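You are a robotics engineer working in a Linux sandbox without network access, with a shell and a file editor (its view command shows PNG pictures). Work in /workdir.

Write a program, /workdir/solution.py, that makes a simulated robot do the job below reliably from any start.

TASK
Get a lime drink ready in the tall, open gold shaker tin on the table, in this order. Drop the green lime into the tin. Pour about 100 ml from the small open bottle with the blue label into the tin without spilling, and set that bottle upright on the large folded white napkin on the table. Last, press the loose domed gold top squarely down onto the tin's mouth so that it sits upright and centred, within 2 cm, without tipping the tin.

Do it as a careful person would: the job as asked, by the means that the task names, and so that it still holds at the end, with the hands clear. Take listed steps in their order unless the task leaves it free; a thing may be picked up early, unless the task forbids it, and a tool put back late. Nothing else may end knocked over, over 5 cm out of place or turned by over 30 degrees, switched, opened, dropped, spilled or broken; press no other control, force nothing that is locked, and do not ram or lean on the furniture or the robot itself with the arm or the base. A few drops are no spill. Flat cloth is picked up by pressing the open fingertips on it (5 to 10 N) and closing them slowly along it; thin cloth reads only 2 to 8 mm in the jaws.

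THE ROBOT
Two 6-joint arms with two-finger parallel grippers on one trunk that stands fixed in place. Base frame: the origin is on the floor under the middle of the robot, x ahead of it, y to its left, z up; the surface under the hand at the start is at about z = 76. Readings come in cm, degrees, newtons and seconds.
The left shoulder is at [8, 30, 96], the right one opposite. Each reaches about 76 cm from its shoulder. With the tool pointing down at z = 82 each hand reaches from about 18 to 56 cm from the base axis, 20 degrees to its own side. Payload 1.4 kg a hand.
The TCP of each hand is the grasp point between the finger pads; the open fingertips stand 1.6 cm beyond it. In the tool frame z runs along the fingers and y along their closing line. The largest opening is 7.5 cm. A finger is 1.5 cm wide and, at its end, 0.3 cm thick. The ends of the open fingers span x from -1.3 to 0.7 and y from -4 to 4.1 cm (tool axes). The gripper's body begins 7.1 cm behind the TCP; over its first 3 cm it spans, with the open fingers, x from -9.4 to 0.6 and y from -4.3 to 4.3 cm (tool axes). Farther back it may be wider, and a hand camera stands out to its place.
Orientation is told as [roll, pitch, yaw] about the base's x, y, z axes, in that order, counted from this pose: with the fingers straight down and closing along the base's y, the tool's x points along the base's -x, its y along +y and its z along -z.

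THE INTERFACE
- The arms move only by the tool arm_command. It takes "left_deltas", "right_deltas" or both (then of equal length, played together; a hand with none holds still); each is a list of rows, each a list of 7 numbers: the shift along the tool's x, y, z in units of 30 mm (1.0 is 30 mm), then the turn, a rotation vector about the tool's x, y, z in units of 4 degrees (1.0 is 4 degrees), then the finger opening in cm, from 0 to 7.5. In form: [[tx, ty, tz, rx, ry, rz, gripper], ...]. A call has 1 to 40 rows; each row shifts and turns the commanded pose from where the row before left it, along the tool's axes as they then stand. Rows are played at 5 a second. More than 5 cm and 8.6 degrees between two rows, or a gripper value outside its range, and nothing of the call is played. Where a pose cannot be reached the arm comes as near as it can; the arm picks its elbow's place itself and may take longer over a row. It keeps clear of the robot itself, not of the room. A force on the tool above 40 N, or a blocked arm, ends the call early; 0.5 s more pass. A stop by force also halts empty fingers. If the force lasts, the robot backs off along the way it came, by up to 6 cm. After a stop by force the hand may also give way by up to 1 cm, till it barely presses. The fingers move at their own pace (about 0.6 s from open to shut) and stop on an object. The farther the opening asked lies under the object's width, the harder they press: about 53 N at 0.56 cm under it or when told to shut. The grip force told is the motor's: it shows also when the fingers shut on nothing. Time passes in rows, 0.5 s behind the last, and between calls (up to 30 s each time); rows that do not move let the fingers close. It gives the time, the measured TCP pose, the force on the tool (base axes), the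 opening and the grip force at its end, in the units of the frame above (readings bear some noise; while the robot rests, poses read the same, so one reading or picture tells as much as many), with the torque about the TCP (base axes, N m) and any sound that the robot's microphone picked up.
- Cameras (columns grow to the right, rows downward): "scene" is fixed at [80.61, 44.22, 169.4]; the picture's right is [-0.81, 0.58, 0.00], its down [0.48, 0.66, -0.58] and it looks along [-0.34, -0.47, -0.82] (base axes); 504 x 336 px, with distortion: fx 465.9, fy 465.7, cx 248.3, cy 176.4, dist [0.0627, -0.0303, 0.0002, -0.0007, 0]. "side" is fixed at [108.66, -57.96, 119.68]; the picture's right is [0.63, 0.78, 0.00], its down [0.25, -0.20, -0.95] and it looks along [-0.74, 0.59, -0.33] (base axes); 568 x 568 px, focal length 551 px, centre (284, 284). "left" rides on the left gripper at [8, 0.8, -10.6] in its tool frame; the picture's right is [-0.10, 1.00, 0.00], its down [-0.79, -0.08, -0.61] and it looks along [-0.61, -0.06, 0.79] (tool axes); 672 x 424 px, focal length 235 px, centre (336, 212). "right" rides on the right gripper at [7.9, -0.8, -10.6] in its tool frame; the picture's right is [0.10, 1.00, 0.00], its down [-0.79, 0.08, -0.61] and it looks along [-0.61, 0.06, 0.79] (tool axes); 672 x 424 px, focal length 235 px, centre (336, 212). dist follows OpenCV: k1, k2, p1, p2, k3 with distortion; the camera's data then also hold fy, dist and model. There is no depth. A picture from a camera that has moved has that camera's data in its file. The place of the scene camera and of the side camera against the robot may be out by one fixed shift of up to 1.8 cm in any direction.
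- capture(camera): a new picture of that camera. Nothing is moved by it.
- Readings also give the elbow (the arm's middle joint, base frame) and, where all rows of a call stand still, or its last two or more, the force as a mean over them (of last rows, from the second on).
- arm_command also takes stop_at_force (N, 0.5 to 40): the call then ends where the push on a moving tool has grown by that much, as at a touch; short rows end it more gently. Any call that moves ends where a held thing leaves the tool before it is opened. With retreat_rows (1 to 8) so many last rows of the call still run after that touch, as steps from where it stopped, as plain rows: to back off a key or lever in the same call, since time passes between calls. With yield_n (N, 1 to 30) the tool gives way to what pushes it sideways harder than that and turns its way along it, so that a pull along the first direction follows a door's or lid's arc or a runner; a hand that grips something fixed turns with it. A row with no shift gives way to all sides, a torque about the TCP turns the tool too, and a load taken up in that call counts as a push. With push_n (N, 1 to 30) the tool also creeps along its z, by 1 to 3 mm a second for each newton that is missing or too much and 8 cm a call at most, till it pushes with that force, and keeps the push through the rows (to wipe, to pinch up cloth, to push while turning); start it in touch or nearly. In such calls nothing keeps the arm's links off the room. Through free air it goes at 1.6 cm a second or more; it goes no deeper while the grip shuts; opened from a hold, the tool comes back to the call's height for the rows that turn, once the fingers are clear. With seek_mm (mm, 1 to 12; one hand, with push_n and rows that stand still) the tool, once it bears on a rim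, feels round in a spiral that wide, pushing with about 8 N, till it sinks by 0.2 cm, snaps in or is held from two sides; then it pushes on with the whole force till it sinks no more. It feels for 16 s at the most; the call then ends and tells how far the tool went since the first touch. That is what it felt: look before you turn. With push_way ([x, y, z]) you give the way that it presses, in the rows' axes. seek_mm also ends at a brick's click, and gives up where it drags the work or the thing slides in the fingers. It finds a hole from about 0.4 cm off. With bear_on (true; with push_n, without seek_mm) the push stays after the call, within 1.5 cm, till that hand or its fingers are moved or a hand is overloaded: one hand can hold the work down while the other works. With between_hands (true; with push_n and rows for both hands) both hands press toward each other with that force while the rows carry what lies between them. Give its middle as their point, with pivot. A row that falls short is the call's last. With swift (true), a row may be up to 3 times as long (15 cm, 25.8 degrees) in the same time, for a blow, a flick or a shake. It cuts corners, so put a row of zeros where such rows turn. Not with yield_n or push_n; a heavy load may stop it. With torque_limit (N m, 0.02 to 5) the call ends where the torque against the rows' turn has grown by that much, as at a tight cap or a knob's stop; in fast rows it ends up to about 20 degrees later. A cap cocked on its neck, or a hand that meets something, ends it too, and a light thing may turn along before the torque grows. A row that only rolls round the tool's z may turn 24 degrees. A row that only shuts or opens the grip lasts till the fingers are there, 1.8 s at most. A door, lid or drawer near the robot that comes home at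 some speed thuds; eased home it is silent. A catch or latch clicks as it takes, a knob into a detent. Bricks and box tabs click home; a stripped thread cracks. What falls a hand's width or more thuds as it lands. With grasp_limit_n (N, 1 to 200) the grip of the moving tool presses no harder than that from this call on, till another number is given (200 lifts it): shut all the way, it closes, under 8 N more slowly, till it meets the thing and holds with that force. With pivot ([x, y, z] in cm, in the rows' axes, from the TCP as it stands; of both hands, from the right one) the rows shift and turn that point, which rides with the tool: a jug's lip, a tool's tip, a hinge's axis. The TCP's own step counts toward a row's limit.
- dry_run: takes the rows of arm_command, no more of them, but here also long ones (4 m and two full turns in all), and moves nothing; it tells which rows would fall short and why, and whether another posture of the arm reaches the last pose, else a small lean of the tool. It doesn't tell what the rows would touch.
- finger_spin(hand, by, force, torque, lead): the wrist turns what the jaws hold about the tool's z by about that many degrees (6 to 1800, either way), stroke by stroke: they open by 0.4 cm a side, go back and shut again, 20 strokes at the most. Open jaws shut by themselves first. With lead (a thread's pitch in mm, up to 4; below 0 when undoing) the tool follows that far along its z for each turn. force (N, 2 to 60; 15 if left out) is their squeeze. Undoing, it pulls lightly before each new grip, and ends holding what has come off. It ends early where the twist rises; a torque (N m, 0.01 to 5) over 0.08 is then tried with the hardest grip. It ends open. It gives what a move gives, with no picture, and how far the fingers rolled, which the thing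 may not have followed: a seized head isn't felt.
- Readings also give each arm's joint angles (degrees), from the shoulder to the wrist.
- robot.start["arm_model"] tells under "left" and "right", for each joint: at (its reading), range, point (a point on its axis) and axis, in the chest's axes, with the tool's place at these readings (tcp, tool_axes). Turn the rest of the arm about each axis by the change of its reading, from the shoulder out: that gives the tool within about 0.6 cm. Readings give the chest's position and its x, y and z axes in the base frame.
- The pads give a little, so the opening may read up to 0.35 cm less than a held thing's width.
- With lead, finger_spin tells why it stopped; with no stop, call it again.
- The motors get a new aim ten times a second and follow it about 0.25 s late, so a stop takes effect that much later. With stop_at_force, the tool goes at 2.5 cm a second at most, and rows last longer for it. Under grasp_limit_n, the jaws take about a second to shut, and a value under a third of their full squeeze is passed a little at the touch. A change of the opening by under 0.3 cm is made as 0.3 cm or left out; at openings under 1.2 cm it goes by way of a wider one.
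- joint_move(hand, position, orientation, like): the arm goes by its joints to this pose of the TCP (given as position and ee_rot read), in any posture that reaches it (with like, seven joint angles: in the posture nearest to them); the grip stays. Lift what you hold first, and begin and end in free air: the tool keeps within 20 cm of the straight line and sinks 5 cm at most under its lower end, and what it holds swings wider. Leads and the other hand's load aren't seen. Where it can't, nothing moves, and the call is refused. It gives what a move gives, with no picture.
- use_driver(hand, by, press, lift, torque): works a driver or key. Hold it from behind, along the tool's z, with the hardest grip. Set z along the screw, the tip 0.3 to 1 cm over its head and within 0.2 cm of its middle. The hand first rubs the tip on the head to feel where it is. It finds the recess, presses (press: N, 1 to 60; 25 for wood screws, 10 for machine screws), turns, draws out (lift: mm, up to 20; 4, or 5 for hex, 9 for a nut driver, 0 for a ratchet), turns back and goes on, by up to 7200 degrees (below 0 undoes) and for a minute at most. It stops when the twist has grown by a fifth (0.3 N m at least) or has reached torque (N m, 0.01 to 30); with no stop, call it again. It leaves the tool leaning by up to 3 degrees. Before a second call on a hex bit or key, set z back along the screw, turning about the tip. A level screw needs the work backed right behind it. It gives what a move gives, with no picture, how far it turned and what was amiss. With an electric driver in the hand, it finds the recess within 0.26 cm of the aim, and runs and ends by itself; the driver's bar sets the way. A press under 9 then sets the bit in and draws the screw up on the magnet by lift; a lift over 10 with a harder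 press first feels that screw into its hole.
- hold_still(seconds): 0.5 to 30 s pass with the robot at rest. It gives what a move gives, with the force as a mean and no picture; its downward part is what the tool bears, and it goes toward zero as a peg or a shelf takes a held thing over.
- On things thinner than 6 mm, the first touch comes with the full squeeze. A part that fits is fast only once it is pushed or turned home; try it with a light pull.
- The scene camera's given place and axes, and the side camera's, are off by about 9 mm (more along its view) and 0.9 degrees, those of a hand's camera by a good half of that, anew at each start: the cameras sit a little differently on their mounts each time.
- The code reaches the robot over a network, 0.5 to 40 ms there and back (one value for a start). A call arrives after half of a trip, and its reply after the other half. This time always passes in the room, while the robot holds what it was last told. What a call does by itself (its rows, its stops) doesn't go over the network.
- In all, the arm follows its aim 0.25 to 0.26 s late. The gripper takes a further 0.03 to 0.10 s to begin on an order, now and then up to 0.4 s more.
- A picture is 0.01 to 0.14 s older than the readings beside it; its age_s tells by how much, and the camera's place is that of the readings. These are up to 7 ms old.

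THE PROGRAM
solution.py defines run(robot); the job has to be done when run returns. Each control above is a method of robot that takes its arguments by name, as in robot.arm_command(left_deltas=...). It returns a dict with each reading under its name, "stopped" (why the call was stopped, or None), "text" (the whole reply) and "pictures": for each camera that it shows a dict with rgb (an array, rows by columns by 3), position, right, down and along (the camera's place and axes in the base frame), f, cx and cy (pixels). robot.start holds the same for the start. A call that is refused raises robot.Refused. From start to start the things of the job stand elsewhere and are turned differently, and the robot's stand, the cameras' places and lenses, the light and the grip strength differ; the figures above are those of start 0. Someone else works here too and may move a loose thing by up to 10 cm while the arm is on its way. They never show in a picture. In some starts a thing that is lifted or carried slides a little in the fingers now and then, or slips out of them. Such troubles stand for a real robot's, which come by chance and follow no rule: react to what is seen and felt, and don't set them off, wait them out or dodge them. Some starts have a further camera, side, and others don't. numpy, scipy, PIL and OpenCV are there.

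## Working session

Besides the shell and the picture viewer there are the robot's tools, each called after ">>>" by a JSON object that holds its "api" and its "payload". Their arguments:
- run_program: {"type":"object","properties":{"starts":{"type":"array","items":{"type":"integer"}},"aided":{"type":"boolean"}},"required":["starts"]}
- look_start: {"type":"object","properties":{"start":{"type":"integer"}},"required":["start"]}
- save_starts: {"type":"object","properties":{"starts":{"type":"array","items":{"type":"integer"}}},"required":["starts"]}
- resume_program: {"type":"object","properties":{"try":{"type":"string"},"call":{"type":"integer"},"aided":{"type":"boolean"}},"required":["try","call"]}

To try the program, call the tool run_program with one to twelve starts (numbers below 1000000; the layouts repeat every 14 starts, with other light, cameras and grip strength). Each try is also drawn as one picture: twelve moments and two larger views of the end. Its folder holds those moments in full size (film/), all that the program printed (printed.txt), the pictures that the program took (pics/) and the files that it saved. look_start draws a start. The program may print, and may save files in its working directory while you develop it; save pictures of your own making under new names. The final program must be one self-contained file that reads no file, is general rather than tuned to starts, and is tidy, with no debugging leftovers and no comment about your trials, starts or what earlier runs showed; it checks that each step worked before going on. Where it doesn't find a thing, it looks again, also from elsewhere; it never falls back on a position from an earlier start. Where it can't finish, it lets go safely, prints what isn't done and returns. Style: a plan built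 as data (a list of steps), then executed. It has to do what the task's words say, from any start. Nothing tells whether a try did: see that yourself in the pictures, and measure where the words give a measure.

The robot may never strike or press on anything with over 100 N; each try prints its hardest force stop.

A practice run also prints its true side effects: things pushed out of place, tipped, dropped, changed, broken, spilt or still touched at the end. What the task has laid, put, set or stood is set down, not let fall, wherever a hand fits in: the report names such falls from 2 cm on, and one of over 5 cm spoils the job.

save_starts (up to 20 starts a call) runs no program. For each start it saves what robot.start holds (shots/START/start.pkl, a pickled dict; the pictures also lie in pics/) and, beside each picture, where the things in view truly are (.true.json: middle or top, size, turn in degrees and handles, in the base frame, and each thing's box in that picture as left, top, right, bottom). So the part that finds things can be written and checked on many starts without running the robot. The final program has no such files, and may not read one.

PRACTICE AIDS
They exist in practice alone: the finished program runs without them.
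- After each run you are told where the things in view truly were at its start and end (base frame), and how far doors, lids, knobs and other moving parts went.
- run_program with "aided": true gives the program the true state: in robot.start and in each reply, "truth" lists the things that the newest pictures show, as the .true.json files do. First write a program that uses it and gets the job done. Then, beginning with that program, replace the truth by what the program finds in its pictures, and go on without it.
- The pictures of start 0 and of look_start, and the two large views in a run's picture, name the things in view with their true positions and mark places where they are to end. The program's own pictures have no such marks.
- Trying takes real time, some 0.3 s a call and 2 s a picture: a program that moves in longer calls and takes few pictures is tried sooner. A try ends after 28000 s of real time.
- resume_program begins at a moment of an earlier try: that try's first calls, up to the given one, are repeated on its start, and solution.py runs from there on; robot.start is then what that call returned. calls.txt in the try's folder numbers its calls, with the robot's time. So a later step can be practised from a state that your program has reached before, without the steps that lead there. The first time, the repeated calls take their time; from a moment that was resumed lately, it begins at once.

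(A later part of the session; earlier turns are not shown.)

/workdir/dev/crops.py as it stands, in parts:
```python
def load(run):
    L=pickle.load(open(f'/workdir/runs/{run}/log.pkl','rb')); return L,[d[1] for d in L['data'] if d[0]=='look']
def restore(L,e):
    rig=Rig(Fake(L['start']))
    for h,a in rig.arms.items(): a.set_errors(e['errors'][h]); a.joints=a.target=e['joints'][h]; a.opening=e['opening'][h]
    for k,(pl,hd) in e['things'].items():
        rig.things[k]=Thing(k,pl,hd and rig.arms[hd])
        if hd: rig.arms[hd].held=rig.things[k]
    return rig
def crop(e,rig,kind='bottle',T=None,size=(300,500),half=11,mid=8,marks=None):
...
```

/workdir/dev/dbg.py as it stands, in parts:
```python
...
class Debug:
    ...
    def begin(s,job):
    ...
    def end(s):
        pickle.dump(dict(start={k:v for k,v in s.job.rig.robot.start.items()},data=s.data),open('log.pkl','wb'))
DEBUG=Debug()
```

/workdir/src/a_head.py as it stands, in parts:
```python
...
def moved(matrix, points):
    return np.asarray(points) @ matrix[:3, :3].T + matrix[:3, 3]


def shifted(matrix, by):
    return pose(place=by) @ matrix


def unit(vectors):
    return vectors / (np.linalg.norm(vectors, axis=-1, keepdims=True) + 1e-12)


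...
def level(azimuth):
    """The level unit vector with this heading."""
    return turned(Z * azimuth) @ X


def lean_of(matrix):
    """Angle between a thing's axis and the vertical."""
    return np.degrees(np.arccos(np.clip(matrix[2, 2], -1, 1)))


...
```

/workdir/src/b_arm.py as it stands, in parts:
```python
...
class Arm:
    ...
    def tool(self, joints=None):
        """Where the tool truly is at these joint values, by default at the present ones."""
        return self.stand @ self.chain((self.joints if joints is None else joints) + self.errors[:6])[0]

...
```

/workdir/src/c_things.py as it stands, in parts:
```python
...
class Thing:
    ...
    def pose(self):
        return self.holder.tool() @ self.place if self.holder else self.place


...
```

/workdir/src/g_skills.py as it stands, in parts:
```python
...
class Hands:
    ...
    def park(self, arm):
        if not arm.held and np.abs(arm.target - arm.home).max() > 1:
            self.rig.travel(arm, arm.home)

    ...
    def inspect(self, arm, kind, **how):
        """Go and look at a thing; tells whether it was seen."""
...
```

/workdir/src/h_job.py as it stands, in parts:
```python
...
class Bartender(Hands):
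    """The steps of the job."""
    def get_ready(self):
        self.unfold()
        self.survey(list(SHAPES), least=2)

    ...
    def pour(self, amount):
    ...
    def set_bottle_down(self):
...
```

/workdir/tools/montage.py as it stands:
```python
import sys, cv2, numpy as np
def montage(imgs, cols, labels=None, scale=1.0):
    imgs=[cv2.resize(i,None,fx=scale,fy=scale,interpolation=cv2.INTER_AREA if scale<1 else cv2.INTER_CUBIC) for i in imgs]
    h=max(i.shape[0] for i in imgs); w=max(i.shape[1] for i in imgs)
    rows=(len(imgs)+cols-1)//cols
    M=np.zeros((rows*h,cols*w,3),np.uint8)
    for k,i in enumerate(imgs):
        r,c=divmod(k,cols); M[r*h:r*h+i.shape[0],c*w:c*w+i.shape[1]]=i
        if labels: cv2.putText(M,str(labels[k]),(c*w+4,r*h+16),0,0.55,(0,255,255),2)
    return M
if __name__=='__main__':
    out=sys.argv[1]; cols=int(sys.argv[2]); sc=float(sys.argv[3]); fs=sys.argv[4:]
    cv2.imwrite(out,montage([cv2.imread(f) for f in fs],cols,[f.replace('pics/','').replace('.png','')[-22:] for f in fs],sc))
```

```bash
cd /workdir && cat src/f_motion.py src/g_skills.py
```

```text
# ---------------------------------------------------------------------------------------------- moving

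BENCH_FRONT, BENCH_TOP = 15.0, 90.0         # the beam that the arms stand on
JOINT_FRICTION = np.array([0.0, 0.0, 0.0, 0.0, 0.0, 0.0])


def joint_line(start, end):
    return np.linspace(start, end, int(np.abs(end - start).max() / 3) + 2)


class Rig:
    """Moves the arms along paths of joint values, clear of the things that are known."""

    def __init__(self, robot):
        self.robot = robot
        self.arms = {hand: Arm(hand, robot.start) for hand in ("left", "right")}
        self.things = {}
        self.note(robot.start)

    def note(self, reading):
        self.reading = reading
        for hand, arm in self.arms.items():
            arm.joints = arm.inverse(read_pose(reading, hand))
            arm.opening = reading[hand + "_grip_width"]

    def other(self, arm):
        return self.arms["left" if arm.hand == "right" else "right"]

    def gap(self, points, ignore=()):
        """How far points are from the bench, the table and the things that stand on it."""
        gaps = [np.maximum(points[..., 0] - BENCH_FRONT, points[..., 2] - BENCH_TOP)]
        if "table" not in ignore:
            gaps.append(points[..., 2] - TABLE_Z)
        for kind, thing in self.things.items():
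            if kind not in ignore and not thing.holder:
                offset = points - thing.place[:3, 3]
                for radius, height in SHAPES[kind].drums:
                    beside, above = np.hypot(offset[..., 0], offset[..., 1]) - radius, offset[..., 2] - height
                    gaps.append(np.hypot(beside.clip(0), above.clip(0)) + np.maximum(beside, above).clip(None, 0))
        return np.min(gaps, 0)

    def clearance(self, arm, joints, ignore=(), opening=None):
        """The least gap between an arm and its surroundings, for each set of joint values."""
        middles, radii = arm_balls(arm, joints, opening, bare="load" in ignore)
        gaps = self.gap(middles, ignore)
        if "arm" not in ignore:
            other_middles, other_radii = arm_balls(self.other(arm), self.other(arm).joints)
            apart = cdist(middles.reshape(-1, 3), other_middles) - other_radii - 1.5
            gaps = np.minimum(gaps, apart.min(-1).reshape(gaps.shape))
        return np.nan_to_num((gaps - radii).min(-1), nan=-99.0)

    def rate(self, arm, tools, ignore=(), opening=None):
        """How easily an arm passes through each of several series of poses; minus infinity if it cannot."""
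        joints = arm.solve(np.asarray(tools))
        slack, gap = arm.slack(joints).min(-1), self.clearance(arm, joints, ignore, opening).min(-1)
        ease = np.minimum(gap, 3) + 0.1 * np.minimum(slack, 15) - 0.01 * np.abs(joints[..., 4]).mean(-1)
        return np.where((slack > 2.5) & (gap > 0.6), ease, -np.inf)

    def rows(self, arm, path, pace):
        """Rows that lead an arm along a path, softly at both ends; pace is the longest row in cm."""
        path = np.vstack([arm.target, path])
        tools = arm.chain(path)[0]
        turns = np.linalg.norm(turn_of(np.swapaxes(tools[:-1, :3, :3], 1, 2) @ tools[1:, :3, :3]), axis=1)
        shifts = np.linalg.norm(np.diff(tools[:, :3, 3], axis=0), axis=1)
        way = np.r_[0, np.cumsum(np.maximum(shifts, turns / 1.8) + 1e-6)]
        time = np.linspace(0, 1, int(1.5 * way[-1] / pace) + 3)[1:]
        share = time ** 2 * (3 - 2 * time)
        targets = np.stack([np.interp(share * way[-1], way, column) for column in path.T], 1)
        lag = arm.inverse(arm.command) - (arm.target + arm.trim - arm.sag(arm.target))
        rows = []
        for command in arm.chain(targets + arm.trim - arm.sag(targets) + np.outer(1 - share, lag))[0]:
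            step = np.linalg.inv(arm.command) @ command
            count = int(max(np.linalg.norm(step[:3, 3]) / 4.8, np.linalg.norm(turn_of(step)) / 8.4)) + 1
            part = turn_of(step) / count
            rows += [[*(turned(-k * part) @ step[:3, 3] / count / 3), *(part / 4), arm.grip] for k in range(count)]
            arm.command = command
        arm.target = path[-1]
        return rows

    def send(self, arm, rows, **options):
        for first in range(0, len(rows), 40):
            deltas = {arm.hand + "_deltas": np.array(rows[first:first + 40]).tolist()}
            self.note(self.robot.arm_command(**deltas, **options))
            if self.reading["stopped"]:
                self.resume(arm)
                raise Trouble(self.reading["stopped"])

    def resume(self, arm):
        """Start afresh from where an arm has got to."""
        arm.target, arm.trim = arm.joints, np.zeros(6)
        arm.command = arm.chain(arm.joints - arm.sag(arm.joints))[0]

    def follow(self, arm, path, pace=4.0):
        """Go along a path of joint values and come to rest."""
        if arm.slack(np.asarray(path)).min() < -1:
            raise Trouble(f"the {arm.hand} arm cannot reach that far")
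        self.send(arm, self.rows(arm, path, pace) + [[0] * 6 + [arm.grip]])
        DEBUG.move(self, arm, path)  #DBG
        if np.abs(arm.joints - arm.target).max() > 6:
            self.resume(arm)
            raise Trouble(f"the {arm.hand} arm is held up")

    def glide(self, arm, goal, pace=1.5):
        """Go straight to a pose."""
        self.follow(arm, arm.solve(line(arm.tool(arm.target), goal)), pace)

    def settle(self, arm, within=0.15):
        """Work off what friction and sag have left of the way to the target."""
        for _ in range(4):
            miss = np.linalg.inv(arm.tool()) @ arm.tool(arm.target)
            if np.linalg.norm(miss[:3, 3]) < within and np.linalg.norm(turn_of(miss)) < 5 * within:
                break
            arm.trim = arm.trim + 0.8 * (arm.target - arm.joints)
            self.follow(arm, [arm.target])

    def set_grip(self, arm, opening, force=200):
        arm.grip = opening
        self.send(arm, [[0] * 6 + [opening]] * 6, grasp_limit_n=force)

    def route(self, arm, goal, upright=False):
        """A clear path to joint values; with upright, one on which the tool only turns about the vertical."""
        def leg(start, end):
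            return arm.solve(line(arm.tool(start), arm.tool(end))) if upright else joint_line(start, end)

        def raised(joints, height):
            return arm.solve(shifted(arm.tool(joints), Z * height))

        ends = self.clearance(arm, np.array([arm.target, goal]))
        heights = sorted(itertools.product((0, 4, 8, 14), repeat=2), key=sum)
        for middle in ([], [arm.home])[:1 if upright else 2]:
            for up, down in heights:
                stops = np.array([arm.target, raised(arm.target, up), *middle, raised(goal, down), goal])
                if arm.slack(stops[1:-1]).min() < min(1, arm.slack(stops[[0, -1]]).min() - 0.01):
                    continue
                path = np.vstack([leg(*pair) for pair in zip(stops, stops[1:])])
                if arm.slack(path).min() < -1:
                    continue
                tips = arm.tool(path)[:, :3, 3]
                wanted = np.minimum.reduce([np.full(len(path), 4.0)] + [
                    gap - 0.3 + 0.15 * np.linalg.norm(tips - tip, axis=1) for gap, tip in zip(ends, tips[[0, -1]])])
                if (self.clearance(arm, path) >= wanted).all():
                    return path
        return None

    def travel(self, arm, goal, upright=False, pace=4.0):
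        path = self.route(arm, goal, upright)
        if path is None:
            raise Trouble(f"there is no clear way for the {arm.hand} arm")
        arm.trim = np.zeros(6)
        self.follow(arm, path, pace)
# ---------------------------------------------------------------------------------------------- handling

@dataclass(frozen=True)
class Grasp:
    height: float           # of the grasp point over the thing's foot
    dips: tuple             # how far below the horizon the fingers may point, the best first
    widths: tuple           # the least and greatest opening that mean that it is held
    force: float
    weight: float           # N, roughly
    hand: str               # the hand that is tried first


GRASPS = {
    "lime": Grasp(2.5, (70, 80, 60, 50, 42), (3.8, 6.2), 18, 0.6, "left"),
    "bottle": Grasp(8.4, (20,), (4.7, 5.8), 200, 3.0, "right"),
    "top": Grasp(7.6, (60, 50, 40, 32, 25), (3.9, 4.9), 200, 0.7, "left"),
}
# Where the right camera goes, what it looks at and how it is rolled; the left one mirrors it.
LOOKOUTS = [((30, -38, 110), (58, -8, 78), 30), ((24, -16, 108), (62, -12, 78), -30),
            ((34, -18, 112), (66, -14, 78), 30), ((24, -40, 104), (44, -16, 78), 0),
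            ((20, -12, 108), (42, -22, 78), 0), ((38, -42, 104), (58, -14, 78), 0)]
JUST_GRIPPED = (0.7, 1.2, 0.7, 0.3, 0.08, 0.3)
LOAD_DOUBT = np.r_[0.05, 0.1, 0.1, 0.25, 0.1, 0.1, np.zeros(12)]        # per newton that a hand takes up


def headings(arm, spot, most=80, step=10):
    """Headings from which a hand might come at a spot."""
    return heading(spot - arm.foot) + np.arange(-most, most + 1, step)


def carrying(place, spot, azimuth):
    """The tool pose that has a held thing upright on a spot, with the fingers pointing along a heading."""
    inverse = np.linalg.inv(place)
    forward = inverse[:3, 2] - inverse[:3, 0] * inverse[2, 2] / min(inverse[2, 0], -0.05) * (inverse[2, 2] < -0.9)
    return pose(turned(Z * (azimuth - heading(forward))), spot) @ inverse


def backed(tool, back, up=0.0):
    """A tool pose drawn back along the fingers, and raised."""
    return shifted(tool, Z * up - tool[:3, 2] * back)


class Hands:
    """Finding, taking and setting down things."""

    def __init__(self, robot):
        self.rig = Rig(robot)
        self.scene = Scene(self.rig)
        self.arms, self.things = list(self.rig.arms.values()), self.rig.things
        self.wanted = list(SHAPES)          # the things that should be in sight
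        self.taken_from = {}

    def spot(self, kind):
        return self.things[kind].pose()[:3, 3]

    def look(self, arm):
        return self.scene.look(arm, self.wanted)

    def park(self, arm):
        if not arm.held and np.abs(arm.target - arm.home).max() > 1:
            self.rig.travel(arm, arm.home)

    def unfold(self):
        """Straight up from the start pose, for nothing is known yet of what stands near."""
        for arm in self.arms:
            self.rig.glide(arm, shifted(arm.tool(), Z * 11.5), pace=4)
            self.rig.follow(arm, joint_line(arm.target, arm.home))

    def survey(self, kinds, least=0):
        """Look over the table from one place after another till these things are found."""
        for number, lookout in enumerate([None] + LOOKOUTS):
            for arm in [arm for arm in self.arms if not arm.held]:
                if number > least and all(kind in self.things for kind in kinds):
                    return
                joints = arm.home
                if lookout:
                    eye, spot = np.array(lookout[:2]) * [1, arm.inward, 1]
                    joints = arm.solve(arm.looking(eye, spot, lookout[2] * arm.inward))
                if self.rig.route(arm, joints) is not None:
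                    self.rig.travel(arm, joints)
                    self.look(arm)
                    self.park(arm)
        missing = [kind for kind in kinds if kind not in self.things]
        if missing:
            raise Trouble(f"the {' and the '.join(missing)} cannot be found")

    def viewpoints(self, arm, kind, elevations=(40, 30, 50), distance=27.0, azimuth=None):
        """Joint values from which an arm's camera sees a thing freely, the best first."""
        height = SHAPES[kind].height
        middle = moved(self.things[kind].pose(), Z * height / 2)
        azimuth = heading(middle - arm.foot) if azimuth is None else azimuth
        tools, costs = [], []
        for course, (rank, elevation), more in itertools.product(headings(arm, middle, 70), enumerate(elevations), (0, 6, 12)):
            eye = middle - aimed(course, elevation)[:, 2] * (distance + more)
            marks = middle + np.outer((-1, 1, 0, 0), np.cross(Z, level(course)) * 3) + np.outer((0, 0, -0.4, 0.5), Z * height)
            blocked = self.rig.gap(np.linspace(eye, marks, 16), (kind, "table")).min(0) < 0
            tools.append([arm.looking(eye, middle)])
            costs.append(1.5 * blocked.sum() + 0.3 * rank + 0.1 * more + 0.03 * abs((course - azimuth + 180) % 360 - 180))
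        scores = self.rig.rate(arm, tools) - costs
        joints = arm.solve(np.array(tools)[:, 0])
        scores[self.rig.clearance(arm, joints) < 3] = -np.inf
        return [joints[k] for k in np.argsort(-scores) if np.isfinite(scores[k])]

    def inspect(self, arm, kind, **how):
        """Go and look at a thing; tells whether it was seen."""
        tried = []
        for joints in self.viewpoints(arm, kind, **how):
            if len(tried) < 2 and all(np.abs(joints - other).max() > 25 for other in tried):
                if self.rig.route(arm, joints) is not None:
                    tried.append(joints)
                    self.rig.travel(arm, joints)
                    if kind in self.look(arm):
                        return True
        return False

    def locate(self, kind, arm):
        """Make sure where a thing is now, if possible with this arm's camera."""
        if kind not in self.things:
            self.survey([kind])
        if not self.inspect(arm, kind):
            self.scene.forget(kind)
            self.survey([kind])

    def stayed(self, kind, arm):
        """Whether a thing is still in its place now that an arm has come to it; both cameras look."""
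        expected, watcher = self.spot(kind).copy(), self.rig.other(arm)
        if kind not in self.look(arm) + self.look(watcher):
            self.locate(kind, watcher)
            self.park(watcher)
        return np.linalg.norm(self.spot(kind) - expected) < 1.5

    def grasp_pose(self, kind, azimuth, dip):
        return pose(aimed(azimuth, dip), self.spot(kind) + Z * GRASPS[kind].height)

    def approach(self, kind, grasp, distance):
        """The pose from which the open fingers go the last stretch to a grasp."""
        if kind == "bottle":
            return shifted(grasp, distance * (0.12 * Z - level(heading(grasp[:3, 2]))))
        return backed(grasp, distance)

    def choose_grasp(self, kind, onward):
        """The arm, heading and dip for a grasp; onward rates what the arm could then do with the thing."""
        options = []
        for arm, (rank, dip) in itertools.product(self.arms, enumerate(GRASPS[kind].dips)):
            azimuths = headings(arm, self.spot(kind), 100, 5)
            grasps = [self.grasp_pose(kind, azimuth, dip) for azimuth in azimuths]
            series = [[self.approach(kind, grasp, 8), self.approach(kind, grasp, 4), grasp, backed(grasp, 0, 5),
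                       backed(grasp, 0, 10)] for grasp in grasps]
            scores = self.rig.rate(arm, series, (kind, "table", "arm"), FULL_OPENING) - 0.15 * rank
            scores += onward(arm, np.linalg.inv(grasps[0]) @ self.things[kind].place) + 1.5 * (arm.hand == GRASPS[kind].hand)
            if SHAPES[kind].twist:
                scores -= np.sin(np.radians(azimuths - heading(self.things[kind].place[:3, 0]))) ** 2
            options.append((scores.max(), arm, azimuths[scores.argmax()], dip))
        score, *choice = max(options, key=lambda option: option[0])
        if not np.isfinite(score):
            raise Trouble(f"the {kind} cannot be gripped where it stands")
        return choice

    def reach_for(self, kind, onward):
        """Bring the open fingers round a thing, looking on the way; None if it was not where it had been."""
        arm, azimuth, dip = self.choose_grasp(kind, onward)
        DEBUG.say("grasp", kind, arm.hand, round(azimuth), dip)  #DBG
        self.park(self.rig.other(arm))
        expected = self.spot(kind).copy()

        def in_place(seen):
            if not seen:
                self.locate(kind, arm)
            return seen and np.linalg.norm(self.spot(kind) - expected) < 1.5

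        for side in (-30, 30) if kind == "bottle" else (0,):
            if not in_place(self.inspect(arm, kind, azimuth=azimuth + side)):
                return None
        standoff = arm.solve(self.approach(kind, self.grasp_pose(kind, azimuth, dip), 8))
        self.rig.travel(arm, standoff)
        for distance in (3.5, 0):
            self.scene.loosen(kind, [0, 0, 0, 0.15, 0.15, 0])
            seen = kind in self.look(arm)
            if not seen or np.linalg.norm(self.spot(kind) - expected) > 1.5:
                self.rig.glide(arm, arm.tool(standoff))
                in_place(seen)
                return None
            self.rig.glide(arm, self.approach(kind, self.grasp_pose(kind, azimuth, dip), distance))
        self.rig.settle(arm)
        return arm

    def check_hold(self, arm):
        kind = arm.held.kind
        least, most = GRASPS[kind].widths
        if not least < arm.opening < most:
            self.scene.forget(kind)
            raise Trouble(f"the {kind} is not in the fingers")

    def hold(self, kind, onward):
        """The arm that holds a thing, which is picked up if need be."""
        if kind in self.things and self.things[kind].holder:
            return self.things[kind].holder
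        if kind not in self.things:
            self.survey([kind])
        for _ in range(4):
            arm = self.reach_for(kind, onward)
            if arm:
                break
        else:
            raise Trouble(f"the {kind} does not stay where it is seen")
        grasp, standing = GRASPS[kind], self.things[kind].place
        self.taken_from[kind] = standing[:3, 3]
        DEBUG.look_only(self, arm)  #DBG
        self.rig.set_grip(arm, 0.0, grasp.force)
        place = np.linalg.inv(arm.tool()) @ standing
        DEBUG.say("gripped", kind, arm.opening, "off centre", moved(place, Z * grasp.height))  #DBG
        place = shifted(place, -Y * moved(place, Z * grasp.height)[1])
        self.scene.put(kind, place, arm, np.add(JUST_GRIPPED, [0, 0, SHAPES[kind].twist, 0, 0, 0]))
        self.check_hold(arm)
        arm.load, arm.load_point = -Z * grasp.weight, moved(place, Z * 0.4 * SHAPES[kind].height)
        self.scene.loosen(arm.hand, LOAD_DOUBT * grasp.weight)
        self.rig.glide(arm, backed(arm.tool(arm.target), 0, 1), pace=0.5)
        self.rig.glide(arm, backed(arm.tool(arm.target), 0, 9))
        self.check_hold(arm)
        self.look(arm)
        return arm

    def best_placing(self, arm, place, spots, ignore, back=7):
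        """The ease, spot and heading with which an arm can best put down what it holds so; early spots are better."""
        options = list(itertools.product(range(len(spots)), headings(arm, spots[0], 70, 5)))
        tools = [carrying(place, spots[number], azimuth) for number, azimuth in options]
        series = [[backed(tool, 0, 6), backed(tool, 0, 3), tool, backed(tool, back / 2, 0.5), backed(tool, back, 1)]
                  for tool in tools]
        scores = self.rig.rate(arm, series, ignore + ("table", "load", "arm"), FULL_OPENING)
        scores -= [0.25 * number for number, _ in options]
        number, azimuth = options[scores.argmax()]
        return scores.max(), spots[number], azimuth

    def let_go(self, arm):
        """Hand the weight over to what the thing stands on, open the fingers and draw them back."""
        kind = arm.held.kind
        arm.load = np.zeros(3)
        self.rig.follow(arm, [arm.target] * 2, pace=0.02)
        arm.target, arm.trim = arm.joints, np.zeros(6)
        self.rig.follow(arm, [arm.target])
        standing = arm.held.pose()
        DEBUG.say("let go", kind, standing[:3, 3], round(lean_of(standing), 1))  #DBG
        self.rig.set_grip(arm, arm.opening + 0.6)
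        self.rig.set_grip(arm, FULL_OPENING)
        self.scene.put(kind, pose(place=standing[:3, 3]), doubt=(0.3, 0.3, 0.3, 0.4, 0.4, 0.4))
        self.scene.loosen(arm.hand, LOAD_DOUBT * GRASPS[kind].weight)
        self.rig.glide(arm, self.approach(kind, arm.tool(arm.target), 7))

    def set_down(self, arm, spot, azimuth):
        """Stand what an arm holds upright on a spot."""
        def above(height):
            return carrying(arm.held.place, spot + Z * height, azimuth)

        self.rig.travel(arm, arm.solve(above(6)), upright=True, pace=2.5)
        self.check_hold(arm)
        self.look(arm)
        self.rig.glide(arm, above(2))
        self.rig.settle(arm, 0.25)
        self.look(arm)
        self.rig.glide(arm, above(0.2), pace=0.4)
        self.let_go(arm)
```

```bash
cd /workdir && cat src/h_job.py dev/dbg.py dev/exp7.py
```

```text
# ---------------------------------------------------------------------------------------------- the job

NAPKIN_THICKNESS = 0.5
RIM = SHAPES["tin"].height
PLUG = 0.9                  # how far the top goes into the tin
MOUTH = np.array([0, 0, SHAPES["bottle"].height])


class Bartender(Hands):
    """The steps of the job."""

    def get_ready(self):
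        self.unfold()
        self.survey(list(SHAPES), least=2)

    def dropping(self, arm, place):
        """The ease and the tool pose with which an arm best holds the lime over the tin's mouth."""
        middle = moved(place, Z * SHAPES["lime"].height / 2)
        over = self.spot("tin") + Z * (RIM + 2.2)
        turns = [aimed(azimuth, dip) for dip in (65, 55, 45, 35, 25) for azimuth in headings(arm, over, 60)]
        tools = [pose(turn, over - turn @ middle) for turn in turns]
        series = [[backed(tool, 0, 6), backed(tool, 0, 0.8)] for tool in tools]
        scores = self.rig.rate(arm, series, ("load", "arm", "lime"), 6.0) - 0.5 * np.array(turns)[:, 2, 2]
        return scores.max(), tools[scores.argmax()]

    def drop_lime(self):
        arm = self.hold("lime", lambda arm, place: self.dropping(arm, place)[0])
        self.locate("tin", self.rig.other(arm))
        self.park(self.rig.other(arm))
        for _ in range(3):
            ease, tool = self.dropping(arm, arm.held.place)
            if not np.isfinite(ease):
                raise Trouble("the tin's mouth is out of reach")
            self.rig.travel(arm, arm.solve(backed(tool, 0, 6)))
            self.check_hold(arm)
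            if self.stayed("tin", arm):
                break
        else:
            raise Trouble("the tin does not stay where it is seen")
        middle = moved(tool @ arm.held.place, Z * SHAPES["lime"].height / 2)
        self.rig.glide(arm, shifted(tool, (self.spot("tin") - middle) * [1, 1, 0]))
        self.rig.settle(arm, 0.25)
        self.check_hold(arm)
        DEBUG.look_only(self, arm)  #DBG
        self.rig.set_grip(arm, min(arm.opening + 1.8, FULL_OPENING))
        DEBUG.say(self.rig.reading["text"][-200:])  #DBG
        self.scene.forget("lime")
        self.rig.glide(arm, backed(arm.tool(arm.target), 0, 6))
        self.rig.set_grip(arm, FULL_OPENING)
        self.park(arm)
        if any("lime" in self.look(arm) for arm in self.arms):
            raise Trouble("the lime lies beside the tin")
        self.wanted.remove("lime")

    def napkin_spots(self, arm):
        middle = self.spot("napkin") + Z * NAPKIN_THICKNESS
        return [middle - level(heading(middle - arm.foot)) * short for short in (1.2, 2.4, 3.6, 4.6)]

    def hold_bottle(self):
        return self.hold("bottle", lambda arm, place: self.best_placing(arm, place, self.napkin_spots(arm), ("bottle",))[0])

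    def tilted(self, place, stance, tilt):
        """The tool pose that has the bottle's lip over the tin at a tilt; the less the tilt, the farther off."""
        azimuth, course, height = stance
        ahead, away = level(course), np.clip((62 - tilt) / 62, 0, 1)
        lip = self.spot("tin") + Z * (RIM + height + 7 * away) - ahead * (1.0 + 9 * away ** 2)
        upright = carrying(place, -MOUTH - 1.1 * ahead, azimuth)
        return pose(turned(np.cross(Z, ahead) * tilt), lip) @ upright

    def choose_stance(self, arm, place):
        """The hand's heading, the heading of the tilt, and the lip's height over the tin."""
        stances = [(azimuth, azimuth + side * across, height) for azimuth in headings(arm, self.spot("tin"), 60)
                   for side in (1, -1) for across in (90, 75) for height in (6, 7, 8)]
        series = [[self.tilted(place, stance, tilt) for tilt in (0, 20, 40, 60, 75, 90, 104)] for stance in stances]
        scores = self.rig.rate(arm, series, ("load",)) - 1.1 * np.array(stances)[:, 2]
        scores += [0.5 * np.sign(course - azimuth) * arm.inward for azimuth, course, _ in stances]
        if not np.isfinite(scores.max()):
            raise Trouble("there is no room to pour")
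        return stances[scores.argmax()]

    def pour(self, amount):
        arm = self.hold_bottle()
        watcher = self.rig.other(arm)
        self.locate("tin", watcher)
        self.park(watcher)
        stance = self.choose_stance(arm, arm.held.place)
        DEBUG.say("stance", np.array(stance), heading(self.spot("tin") - arm.foot))
        self.rig.travel(arm, arm.solve(self.tilted(arm.held.place, stance, 0)), upright=True, pace=2.5)
        DEBUG.tag = "level"
        self.inspect(watcher, "bottle", elevations=(30, 20, 40), distance=22)
        self.park(watcher)
        DEBUG.tag = ""
        for most in amount:
            self.rig.follow(arm, arm.solve(np.array([self.tilted(arm.held.place, stance, t) for t in range(0, 57, 2)])), pace=3)
            self.rig.settle(arm, 0.25)
            self.look(arm); self.look(watcher)
            self.rig.follow(arm, arm.solve(np.array([self.tilted(arm.held.place, stance, t) for t in range(56, most + 1)])), pace=0.7)
            t0 = self.rig.reading["time_s"]
            DEBUG.tag = "flow"
            for wait in (6,):
                DEBUG.look_only(self, watcher)
                self.rig.note(self.rig.robot.hold_still(seconds=wait))
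                DEBUG.say("tilt", most, lean_of(arm.held.pose()), DEBUG.truth(self, "bottle"))
            DEBUG.tag = "tilted"
            self.look(arm); self.look(watcher)
            DEBUG.say("TILT", most, lean_of(arm.held.pose()), DEBUG.truth(self, "bottle"), self.rig.reading["time_s"] - t0)
            self.rig.follow(arm, arm.solve(np.array([self.tilted(arm.held.place, stance, t) for t in range(most, -1, -1)])), pace=3)
            self.rig.settle(arm, 0.25)
            self.rig.note(self.rig.robot.hold_still(seconds=1))
            DEBUG.tag = "level"
            self.look(arm); self.look(watcher)
            self.inspect(watcher, "bottle", elevations=(30, 20, 40), distance=22)
            self.park(watcher)
            DEBUG.tag = ""

    def set_bottle_down(self):
        arm = self.hold_bottle()
        if "napkin" not in self.look(arm):
            self.locate("napkin", self.rig.other(arm))
        self.park(self.rig.other(arm))
        ease, spot, azimuth = self.best_placing(arm, arm.held.place, self.napkin_spots(arm), ())
        if not np.isfinite(ease):
            raise Trouble("the napkin is out of reach")
        self.set_down(arm, spot, azimuth)
        self.look(arm)
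        self.park(arm)

    def seat(self):
        return self.spot("tin") + Z * (RIM - PLUG)

    def put_top_on(self):
        arm = self.hold("top", lambda arm, place: self.best_placing(arm, place, [self.seat()], ("top",))[0])
        watcher = self.rig.other(arm)
        self.locate("tin", watcher)
        self.park(watcher)
        ease, _, azimuth = self.best_placing(arm, arm.held.place, [self.seat()], ())
        if not np.isfinite(ease):
            raise Trouble("the tin's mouth is out of reach")

        def above(height):
            return carrying(arm.held.place, self.seat() + Z * height, azimuth)

        self.rig.travel(arm, arm.solve(above(6)), upright=True)
        self.look(arm)
        self.inspect(watcher, "top", elevations=(10, 20), distance=26)
        for height in (3, 1.8):
            self.rig.glide(arm, above(height))
            self.rig.settle(arm, 0.1)
            self.look(arm)
            self.look(watcher)
            DEBUG.say("top over tin", arm.held.pose()[:3, 3] - self.seat(), lean_of(arm.held.pose()), DEBUG.truth(self, "top"), DEBUG.truth(self, "tin"))
        for height in (1.3, 0.8, 0.3, 0):
            self.rig.glide(arm, above(height), pace=0.3)
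            DEBUG.say("top over tin", height, arm.held.pose()[:3, 3] - self.seat(), lean_of(arm.held.pose()), DEBUG.truth(self, "top"), DEBUG.truth(self, "tin"))
        for force in (2, 5, 0):
            arm.load, arm.load_point = Z * force, moved(arm.held.place, Z * 0)
            self.rig.follow(arm, [arm.target])
            DEBUG.say("top pressed", force, arm.held.pose()[:3, 3] - self.seat(), lean_of(arm.held.pose()), DEBUG.truth(self, "top"), DEBUG.truth(self, "tin"), self.rig.reading["text"][-60:] if "sound" in self.rig.reading["text"] else "")
        self.let_go(arm)
        DEBUG.look_only(self, watcher)
        DEBUG.say(DEBUG.truth(self, "top"), DEBUG.truth(self, "tin"))

    def clear_hands(self):
        for arm in self.arms:
            self.park(arm)


def run(robot):
    job = Bartender(robot)
    DEBUG.begin(job)  #DBG
    try:
        for step in (job.get_ready, job.drop_lime, lambda: job.pour(100), job.set_bottle_down, job.put_top_on, job.clear_hands):
            step()
    finally:
        DEBUG.end()  #DBG
NAME={'tin':'cocktail shaker','top':'shaker top','lime':'lime','napkin':'folded napkin','bottle':'soda water bottle'}
np.set_printoptions(precision=2, suppress=True, linewidth=250)
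def true_things(truth):
    o={}
    for k,nm in NAME.items():
        for t in truth or []:
            if t['name']==nm: o[k]=Thing(k,pose(turned(Z*t['yaw']),[*t['centre'][:2],76.]))
    return o
def overlay(view,rgb,things):
    im=np.ascontiguousarray(rgb[:,:,::-1]).astype(np.uint8)
    for t in things:
        seen=np.linalg.inv(view.camera)@t.pose(); P,n=view.lines(t.kind,seen)
        for u in view.pixels(moved(seen,P)).clip(-999,999): cv2.circle(im,tuple(np.round(u).astype(int).tolist()),0,(0,0,255),-1)
    return im
class Debug:
    def __init__(s): s.data=[]; s.n=0; s.tag=''; s.job=None; s.last=None; s.quiet=False
    def begin(s,job):
        s.job=job; rig=job.rig; robot=rig.robot
        class Spy:
            start=robot.start
            def __getattr__(_,name):
                def call(**kw):
                    r=getattr(robot,name)(**kw)
                    if name=='capture': s.last=r
                    extra=[l for l in r['text'].splitlines() if 'sound' in l or 'heard' in l or 'stopped' in l or 'microph' in l]
                    if extra: s.say('!!',extra)
                    return r
                return call
        rig.robot=Spy()
    def say(s,*a):
        if s.job:
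            with open('say.txt','a') as f: print('[%5.1f]'%s.job.rig.reading['time_s'],*a,file=f)
    def move(s,rig,arm,path):
        s.data.append(('move',arm.hand,np.array(path)[-6:],arm.joints,arm.inverse(arm.command),arm.load.copy(),arm.sag(arm.joints)))
        if np.abs(arm.joints-arm.target).max()>2.5: s.say('LAG',arm.hand,arm.joints-arm.target)
    def truth(s,job,kind):
        for t in job.rig.reading.get('truth') or []:
            if t['name']==NAME[kind]: return (t['centre'],t['tilt'],t['foot_top_z'])
    def record(s,scene,arm):
        rig=scene.rig
        s.data.append(('look',dict(n=s.n,hand=arm.hand,tag=s.tag,pic=dict(s.last['pictures'][arm.hand]),truth=s.last.get('truth'),joints={h:a.joints for h,a in rig.arms.items()},opening={h:a.opening for h,a in rig.arms.items()},errors={h:a.errors for h,a in rig.arms.items()},things={k:(t.place,t.holder and t.holder.hand) for k,t in scene.things.items()},spread=scene.spread.copy(),time=rig.reading['time_s'])))
    def look(s,scene,view,arm,seen):
        if not s.job: return
        s.n+=1; s.record(scene,arm); tr={t['name']:t for t in s.last.get('truth') or []}; txt=[]
        for k,t in scene.things.items():
            if k in seen:
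                T=t.pose(); c=moved(T,Z*SHAPES[k].height/2)
                txt.append(k[:3]+(str(np.round(c-tr[NAME[k]]['centre'],1)) if NAME[k] in tr else str(np.round(c,1)))+('/%.0f:%s'%(lean_of(T),tr[NAME[k]]['tilt'] if NAME[k] in tr else '') if t.holder else ''))
        s.say('look',s.n,arm.hand[0],' '.join(txt),'|',' '.join('%s %.2f/%.2f'%(x.kind[:3],x.support,x.match) for x in scene.tried if x and (x.kind not in seen or x.match<0.75)))
        cv2.imwrite('v%03d.jpg'%s.n,overlay(view,s.last['pictures'][arm.hand]['rgb'],scene.things.values()),[1,92])
    def look_only(s,job,arm):
        pic=job.rig.robot.capture(camera=arm.hand)['pictures'][arm.hand]; s.n+=1; s.record(job.scene,arm)
        cv2.imwrite('v%03d.jpg'%s.n,overlay(View(pic,arm,job.arms),pic['rgb'],job.things.values()),[1,92])
    def end(s):
        pickle.dump(dict(start={k:v for k,v in s.job.rig.robot.start.items()},data=s.data),open('log.pkl','wb'))
DEBUG=Debug()
def run(robot):
    job = Bartender(robot); DEBUG.begin(job); rig=job.rig
    try:
        job.get_ready()
        first=85+int(robot.start['pictures']['left']['rgb'].sum())%12
        job.pour((first,))
        job.set_bottle_down()
        DEBUG.tag='end'
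        for arm in job.arms: job.inspect(arm,'bottle'); job.park(arm)
    except Trouble as e: print('TROUBLE',e)
    finally:
        DEBUG.end()
```

View /workdir/start0/pics/000_side.png

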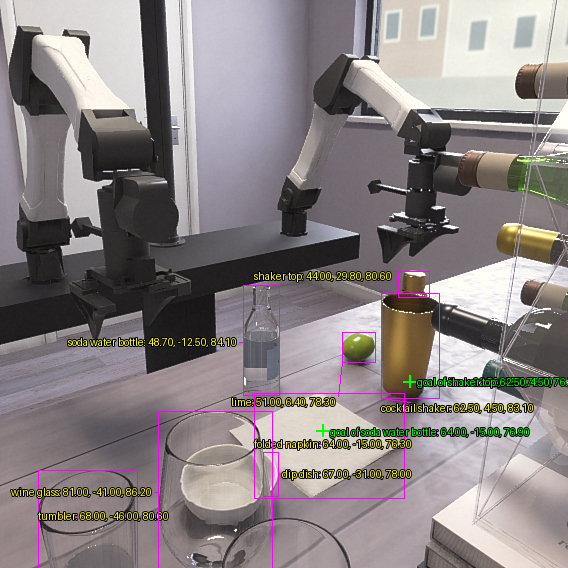

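```bash
cd /workdir && ls runs dev tools out | head -150 && cat dev/off.py dev/crops.py dev/t20.py tools/build.py tools/v.py && python3 -c "
import pickle,numpy as np
np.set_printoptions(precision=1,suppress=True,linewidth=200)
L=pickle.load(open('out/lay.pkl','rb'));print(type(L));
for i,l in enumerate(L): print(i,np.array(l if not isinstance(L,dict) else L[l]).round(1).tolist())"
```

```text
dev:
crops.py
dbg.py
exp1.py
exp2.py
exp3.py
exp4.py
exp5.py
exp6.py
exp7.py
lib0.py
off.py
t1.py
t10.py
t11.py
t12.py
t13.py
t14.py
t15.py
t16.py
t17.py
t18.py
t19.py
t2.py
t20.py
t21.py
t22.py
t23.py
t3.py
t4.py
t5.py
t6.py
t7.py
t8.py
t9.py
vis0.py

out:
ba.pkl
bf.npy
bottle_views.pkl
cams.pkl
lay.pkl
lin.pkl
m1.png
m2.png
matches.pkl

runs:
002_start0
003_start10
003_start4
003_start7
003_start8
004_start8
005_start8
006_start8
007_start20
007_start21
008_start22
008_start23
008_start24
008_start25
008_start26
008_start27
008_start28
008_start29
008_start30
008_start31
008_start32
008_start33
009_start22
010_start22
011_start22
012_start22
013_start22
013_start23
014_start24
014_start25
014_start26
014_start27
014_start28
014_start29
015_start27
015_start29
015_start30
015_start31
015_start32
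015_start33
015_start34
015_start35
015_start36
015_start37

tools:
build.py
common.py
montage.py
v.py
import sys,glob,pickle; sys.path[:0]=['/workdir/tools','/workdir/dev']
from montage import montage
for f in sorted(glob.glob('/workdir/src/*.py'))+['/workdir/dev/dbg.py']:
    exec(compile(open(f).read(),f,'exec'))
class Fake:
    def __init__(s,start): s.start=start
def load(run):
    L=pickle.load(open(f'/workdir/runs/{run}/log.pkl','rb')); return L,[d[1] for d in L['data'] if d[0]=='look']
def restore(L,e):
    rig=Rig(Fake(L['start']))
    for h,a in rig.arms.items(): a.set_errors(e['errors'][h]); a.joints=a.target=e['joints'][h]; a.opening=e['opening'][h]
    for k,(pl,hd) in e['things'].items():
        rig.things[k]=Thing(k,pl,hd and rig.arms[hd])
        if hd: rig.arms[hd].held=rig.things[k]
    return rig
def crop(e,rig,kind='bottle',T=None,size=(300,500),half=11,mid=8,marks=None):
    im=np.ascontiguousarray(e['pic']['rgb'][:,:,::-1]); T=rig.things[kind].pose() if T is None else T
    a=rig.arms[e['hand']]; S=np.linalg.inv(a.tool()@a.mount)@T
    px=lambda p:p[...,:2]/p[...,2:]*234.8+[335.5,211.5]
    c=moved(S,Z*mid); u=px(c); r=half*234.8/c[2]; v=px(moved(S,Z*(mid+4)))-u
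    M=cv2.getRotationMatrix2D(tuple(u),np.degrees(np.arctan2(v[0],-v[1])),size[1]/2/r); M[:,2]+=np.array(size)/2-u
    out=cv2.warpAffine(im,M,size,flags=cv2.INTER_CUBIC)
    if marks is not None:
        for P,col in marks:
            for q in px(moved(S,P))@M[:,:2].T+M[:,2]: cv2.circle(out,tuple(np.round(q).astype(int).tolist()),1,col,-1)
    return out
exec(open('/workdir/dev/off.py').read()); exec(open('/workdir/dev/crops.py').read())
def unwrap(e,rig,T,r=2.5,hs=np.arange(13,-0.5,-0.02),W=240):
    """picture sampled on the cylinder: columns = angle around (centre = near side, edges = far side), rows = height"""
    im=np.ascontiguousarray(e['pic']['rgb'][:,:,::-1]); a=rig.arms[e['hand']]; C=a.tool()@a.mount
    eye=moved(np.linalg.inv(T),C[:3,3]); az=np.arctan2(eye[1],eye[0])+np.linspace(-np.pi/2,1.5*np.pi,W)
    rr=np.interp(hs,[0,9.6,10.7,12.8],[r,r,r-.33,r-1.25])
    P=np.stack([rr[:,None]*np.cos(az),rr[:,None]*np.sin(az),hs[:,None]+0*az],-1)
    p=moved(np.linalg.inv(C)@T,P); u=(p[...,:2]/p[...,2:]*234.8+[335.5,211.5]).astype(np.float32)
    out=cv2.remap(im,u,None,cv2.INTER_CUBIC)
    for h in range(13):
        y=int((13-h)/0.02); cv2.line(out,(0,y),(8,y),(0,0,255)); cv2.line(out,(W//2-4,y),(W//2+4,y),(0,0,255)); cv2.putText(out,str(h),(9,y+4),0,0.4,(0,0,255))
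    return out
if __name__=='__main__':
    L,E=load(sys.argv[1]); ns=[int(x) for x in sys.argv[2].split(',')]
    sel=[e for e in E if e['n'] in ns]
    cv2.imwrite('out/m1.png',montage([unwrap(e,restore(L,e),restore(L,e).things['bottle'].pose()) for e in sel],7,[e['n'] for e in sel],1))
    print([ (t['name'],t['size']) for t in E[0]['truth']][:8])
"""build.py [final] extra.py ... : concatenates src/*.py (+ extras) into solution.py"""
import sys,glob,re
args=sys.argv[1:]; final='final' in args; out='solution.py'
for a in args:
    if a.startswith('out='): out=a[4:]
upto=[a[5:] for a in args if a.startswith('upto=')]
files=[f for f in sorted(glob.glob('/workdir/src/*.py')) if not upto or f.split('/')[-1][0]<=upto[0]]+[a for a in args if a.endswith('.py') and not a.startswith('out=')]
text='\n\n\n'.join(open(f).read().strip('\n') for f in files)+'\n'
if final:
    text=re.sub(r'(?ms)^[ ]*#DBG<.*?#DBG>\n','',text)
    text=''.join(l for l in text.splitlines(True) if not l.rstrip().endswith('#DBG'))
    text=re.sub(r'\n{4,}','\n\n\n',text).rstrip('\n')+'\n'
open('/workdir/'+out,'w').write(text); print(out,len(text.splitlines()),'lines')
import sys,glob,cv2; sys.path.insert(0,'/workdir/tools')
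from montage import montage
run=sorted(glob.glob(f'/workdir/runs/*_start{sys.argv[1]}'))[-1] if '_' not in sys.argv[1] else '/workdir/runs/'+sys.argv[1]
ns=[int(x) for x in sys.argv[2].split(',')]; cols=int(sys.argv[3]) if len(sys.argv)>3 else 3; sc=float(sys.argv[4]) if len(sys.argv)>4 else 0.7
cv2.imwrite('/workdir/out/m1.png',montage([cv2.imread(f'{run}/v{n:03d}.jpg') for n in ns],cols,ns,sc))
<class 'dict'>
0 [[51.0, 6.4], [62.5, 4.5], [48.7, -12.5], [64.0, -15.0], [44.0, 29.8]]
1 [[34.3, 17.2], [43.4, -4.8], [32.1, -24.5], [65.0, -7.2], [48.9, 22.8]]
2 [[48.1, 10.6], [42.9, -6.3], [35.4, -18.2], [63.0, -15.3], [44.4, 21.7]]
3 [[34.5, -2.9], [51.3, -0.1], [41.5, -19.2], [69.2, -16.1], [50.4, 22.4]]
4 [[47.3, 15.7], [48.0, -4.9], [44.0, -20.9], [77.0, -18.6], [60.0, 10.7]]
5 [[41.1, -1.5], [59.3, 4.1], [52.2, -25.5], [72.8, -14.3], [49.4, 23.8]]
6 [[43.6, 9.6], [45.1, -11.6], [55.7, -10.6], [76.6, -17.2], [56.3, 19.4]]
7 [[50.9, 13.1], [44.9, 0.5], [51.2, -24.8], [70.4, -10.9], [65.3, 8.6]]
8 [[42.8, 4.9], [52.0, 5.0], [42.1, -16.6], [70.5, -3.1], [53.4, 26.3]]
9 [[48.7, 18.7], [54.8, -2.7], [44.9, -18.0], [74.2, -13.9], [62.0, 14.1]]
10 [[42.8, 10.6], [46.1, -9.0], [46.1, -24.6], [68.6, -16.6], [57.7, 7.8]]
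11 [[41.0, 21.6], [45.5, 0.6], [39.6, -24.8], [63.7, -8.5], [62.9, 10.5]]
12 [[47.6, 23.5], [63.9, -0.4], [49.5, -4.2], [69.0, -20.0], [66.0, 14.2]]
13 [[46.3, 1.1], [54.8, -16.9], [54.6, -33.0], [78.1, -19.0], [51.1, 18.5]]
```

```bash
cd /workdir && cat > dev/exp8.py <<'EOF'
class Miss(Bartender):
    def tilted(self, place, stance, tilt):
        return shifted(Bartender.tilted(self, place, stance, tilt), -level(stance[1]) * 8 * min(tilt / 40, 1))
def run(robot):
    job = Miss(robot); DEBUG.begin(job); rig=job.rig
    try:
        job.get_ready()
        job.pour((91,))
        job.set_bottle_down()
        DEBUG.tag='end'
        for arm in job.arms: job.inspect(arm,'bottle'); job.park(arm)
    except Trouble as e: print('TROUBLE',e)
    finally:
        DEBUG.end()
EOF
python3 tools/build.py dev/dbg.py dev/exp8.py
```

```text
solution.py 1399 lines
```

>>> {"api": "run_program", "payload": {"starts": [22,24], "aided": true}}

```text
start 22: the program ran to its end; ended at 202 s after 102 calls; force stops 0; side effects: spilled 85 ml or g; something was spilt; picture: runs/016_start22/film.png
truly, at the start (base frame, cm): lime middle [42.8, 4.9, 78.3], turned 28.0 degrees; cocktail shaker middle [52.0, 5.0, 83.1], turned -90.0 degrees; soda water bottle middle [42.1, -16.6, 84.1], turned 48.0 degrees; folded napkin middle [70.5, -3.1, 76.3], turned -164.0 degrees; shaker top middle [53.4, 26.3, 80.6], turned -127.0 degrees; dip dish middle [67.0, -31.0, 78.0], turned -90.0 degrees; record brush middle [69.0, 35.0, 77.1], turned -98.0 degrees; tumbler middle [68.0, -46.0, 80.6], turned -90.0 degrees; coaster middle [69.0, 49.0, 76.3], turned -80.0 degrees; wine glass middle [81.0, -41.0, 86.2], turned -90.0 degrees; coaster middle [69.0, 61.0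, 76.3], turned -90.0 degrees
truly, at the end (base frame, cm): lime middle [42.8, 4.9, 78.3], turned 28.0 degrees; cocktail shaker middle [52.0, 5.0, 83.1], turned -90.0 degrees; soda water bottle middle [70.0, -3.9, 84.7], turned 16.0 degrees; folded napkin middle [70.5, -3.1, 76.3], turned -164.0 degrees; shaker top middle [53.4, 26.3, 80.6], turned -127.0 degrees
truly, parts that move: middle table drawer slides from 0 (shut) to 330 (open) mm: 0 at the start, 0 to 0 on the way, 0 at the end

start 24: the program ran to its end; ended at 149 s after 77 calls; force stops 0; side effects: spilled 119 ml or g; something was spilt; picture: runs/016_start24/film.png
truly, at the start (base frame, cm): lime middle [42.8, 10.6, 78.3], turned 100.0 degrees; cocktail shaker middle [46.1, -9.0, 83.1], turned 79.0 degrees; soda water bottle middle [46.1, -24.6, 84.1], turned 159.0 degrees; folded napkin middle [68.6, -16.6, 76.3], turned -133.0 degrees; shaker top middle [57.7, 7.8, 80.6], turned -123.0 degrees; record brush middle [69.0, 25.0, 77.1], turned -98.0 degrees; coaster middle [69.0, 39.0, 76.3], turned -80.0 degrees; coaster middle [69.0, 51.0, 76.3], turned -90.0 degrees; dip dish middle [67.0, -41.0, 78.0], turned -90.0 degrees; middle table drawer middle [56.3, -5.0, 63.9], slid to 0.0 (shut 0.0, open 33.0)
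truly, at the end (base frame, cm): lime middle [42.8, 10.6, 78.3], turned 100.0 degrees; cocktail shaker middle [46.1, -9.0, 83.1], turned 79.0 degrees; soda water bottle middle [67.4, -17.0, 84.7], turned -166.0 degrees; folded napkin middle [68.6, -16.6, 76.3], turned -133.0 degrees; shaker top middle [57.7, 7.8, 80.6], turned -123.0 degrees; screw cap middle [82.1, -15.3, 90.0], turned 90.0 degrees; dip dish middle [67.0, -41.0, 78.0], turned -90.0 degrees; foil capsule middle [81.9, -22.9, 97.9], turned 90.0 degrees; screw cap middle [81.2, -7.6, 97.5], turned 90.0 degrees; foil capsule middle [83.4, -15.3, 105.1], turned 90.0 degrees; screw cap middle [81.2, -22.9, 112.7], turned 90.0 degrees; screw cap middle [80.3, -7.6, 112.7], turned 90.0 degrees; wine list middle [92.4, 1.3, 85.5], its own corners [[83.3, 1.4, 76.4], [101.5, 1.4, 76.4], [101.5, 1.6, 94.6], [83.3, 1.7, 94.6]], 4% lying open; booklet middle [91.6, 2.8, 85.5], turned 0.0 degrees; brass booklet holder middle [92.2, 2.8, 80.6], turned -90.0 degrees; wine glass middle [81.0, -51.0, 86.2], turned -90.0 degrees
truly, parts that move: middle table drawer slides from 0 (shut) to 330 (open) mm: 0 at the start, 0 to 0 on the way, 0 at the end
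TROUBLE there is no clear way for the right arm
```

```bash
cd /workdir && grep -E "TILT|stance|gripped" runs/016_start2*/say.txt | cut -c1-200; python3 - <<'EOF'
exec(open('/workdir/dev/off.py').read()); exec(open('/workdir/dev/crops.py').read())
ims=[];lab=[]
for run in ('016_start22','016_start24'):
    L,E=load(run)
    for e in E:
        rig=restore(L,e)
        if 'bottle' not in rig.things: continue
        t=rig.things['bottle']; a=rig.arms[e['hand']]; C=a.tool()@a.mount; c=moved(t.pose(),Z*6); d=C[:3,3]-c
        print(run,e['n'],e['hand'],e['tag'],'held' if t.holder else '', round(np.linalg.norm(d),1), round(np.degrees(np.arcsin(unit(d)[2]))))
        if np.linalg.norm(d)<31 and lean_of(t.pose())<10 and t.holder is not a and (np.linalg.inv(C)@np.r_[c,1])[2]>5: ims.append(crop(e,rig,size=(220,400),half=9.5)); lab.append(f"{run[-2:]}:{e['n']}{e['tag']}")
cv2.imwrite('out/m1.png',montage(ims,8,lab,1))
EOF
```

```text
runs/016_start22/say.txt:[ 53.8] gripped bottle 5.29 off centre [0.03 0.03 0.01]
runs/016_start22/say.txt:[ 64.9] stance [ 47.44 137.44   6.  ] 37.44206440629176
runs/016_start22/say.txt:[ 98.6] TILT 91 90.66272604900306 ([64.0, -6.8, 97.6], 91, [94.5, 100.7]) 6.699999999999989
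runs/016_start24/say.txt:[ 57.4] gripped bottle 5.34 off centre [ 0.04  0.06 -0.03]
runs/016_start24/say.txt:[ 68.9] stance [ 27.91 102.91   6.  ] 27.907963626446456
runs/016_start24/say.txt:[103.5] TILT 91 91.24693771490911 ([49.9, -25.4, 97.7], 92, [94.1, 101.4]) 6.599999999999994
016_start22 1 left   58.0 36
016_start22 2 right   40.5 57
016_start22 3 left   62.8 27
016_start22 4 right   37.4 50
016_start22 5 left   45.5 35
016_start22 6 right   32.0 56
016_start22 7 right   28.5 43
016_start22 8 right   28.5 43
016_start22 9 right   20.4 0
016_start22 10 right   15.8 -4
016_start22 11 right   12.4 -7
016_start22 12 right  held 12.4 -6
016_start22 13 left  held 34.2 16
016_start22 14 left level held 29.0 24
016_start22 15 right  held 12.4 -1
016_start22 16 left  held 59.0 24
016_start22 17 left flow held 57.7 19
016_start22 18 right tilted held 13.1 3
016_start22 19 left tilted held 57.3 19
016_start22 20 right level held 13.0 -6
016_start22 21 left level held 52.1 27
016_start22 22 left level held 29.2 25
016_start22 23 right  held 12.7 -5
016_start22 24 left  held 52.2 27
016_start22 25 left  held 53.2 19
016_start22 26 left  held 43.2 21
016_start22 27 left  held 38.6 30
016_start22 28 left  held 56.6 10
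016_start22 29 left  held 45.1 19
016_start22 30 left  held 51.2 12
016_start22 31 right  held 12.2 -9
016_start22 32 right  held 12.2 -6
016_start22 33 right   19.5 -4
016_start22 34 left end  34.9 33
016_start22 35 right end  28.5 34
016_start24 2 right   42.2 55
016_start24 3 left   70.3 24
016_start24 4 right   35.1 54
016_start24 5 left   53.2 29
016_start24 6 right   35.4 48
016_start24 7 right   28.7 44
016_start24 8 right   28.4 43
016_start24 9 right   21.0 0
016_start24 10 right   16.8 -4
016_start24 11 right   13.1 -7
016_start24 12 right  held 13.1 -6
016_start24 13 left  held 35.1 15
016_start24 14 left level held 29.2 24
016_start24 15 right  held 13.1 11
016_start24 16 left  held 62.4 22
016_start24 17 left flow held 61.6 17
016_start24 18 right tilted held 13.1 16
016_start24 19 left tilted held 61.7 17
016_start24 20 right level held 13.1 -6
016_start24 21 left level held 56.0 24
016_start24 22 left level held 29.2 24
016_start24 23 right  held 13.0 -6
016_start24 24 left  held 32.0 5
016_start24 25 right  held 13.0 -8
016_start24 26 right  held 13.0 -6
016_start24 27 right   20.2 -4
```

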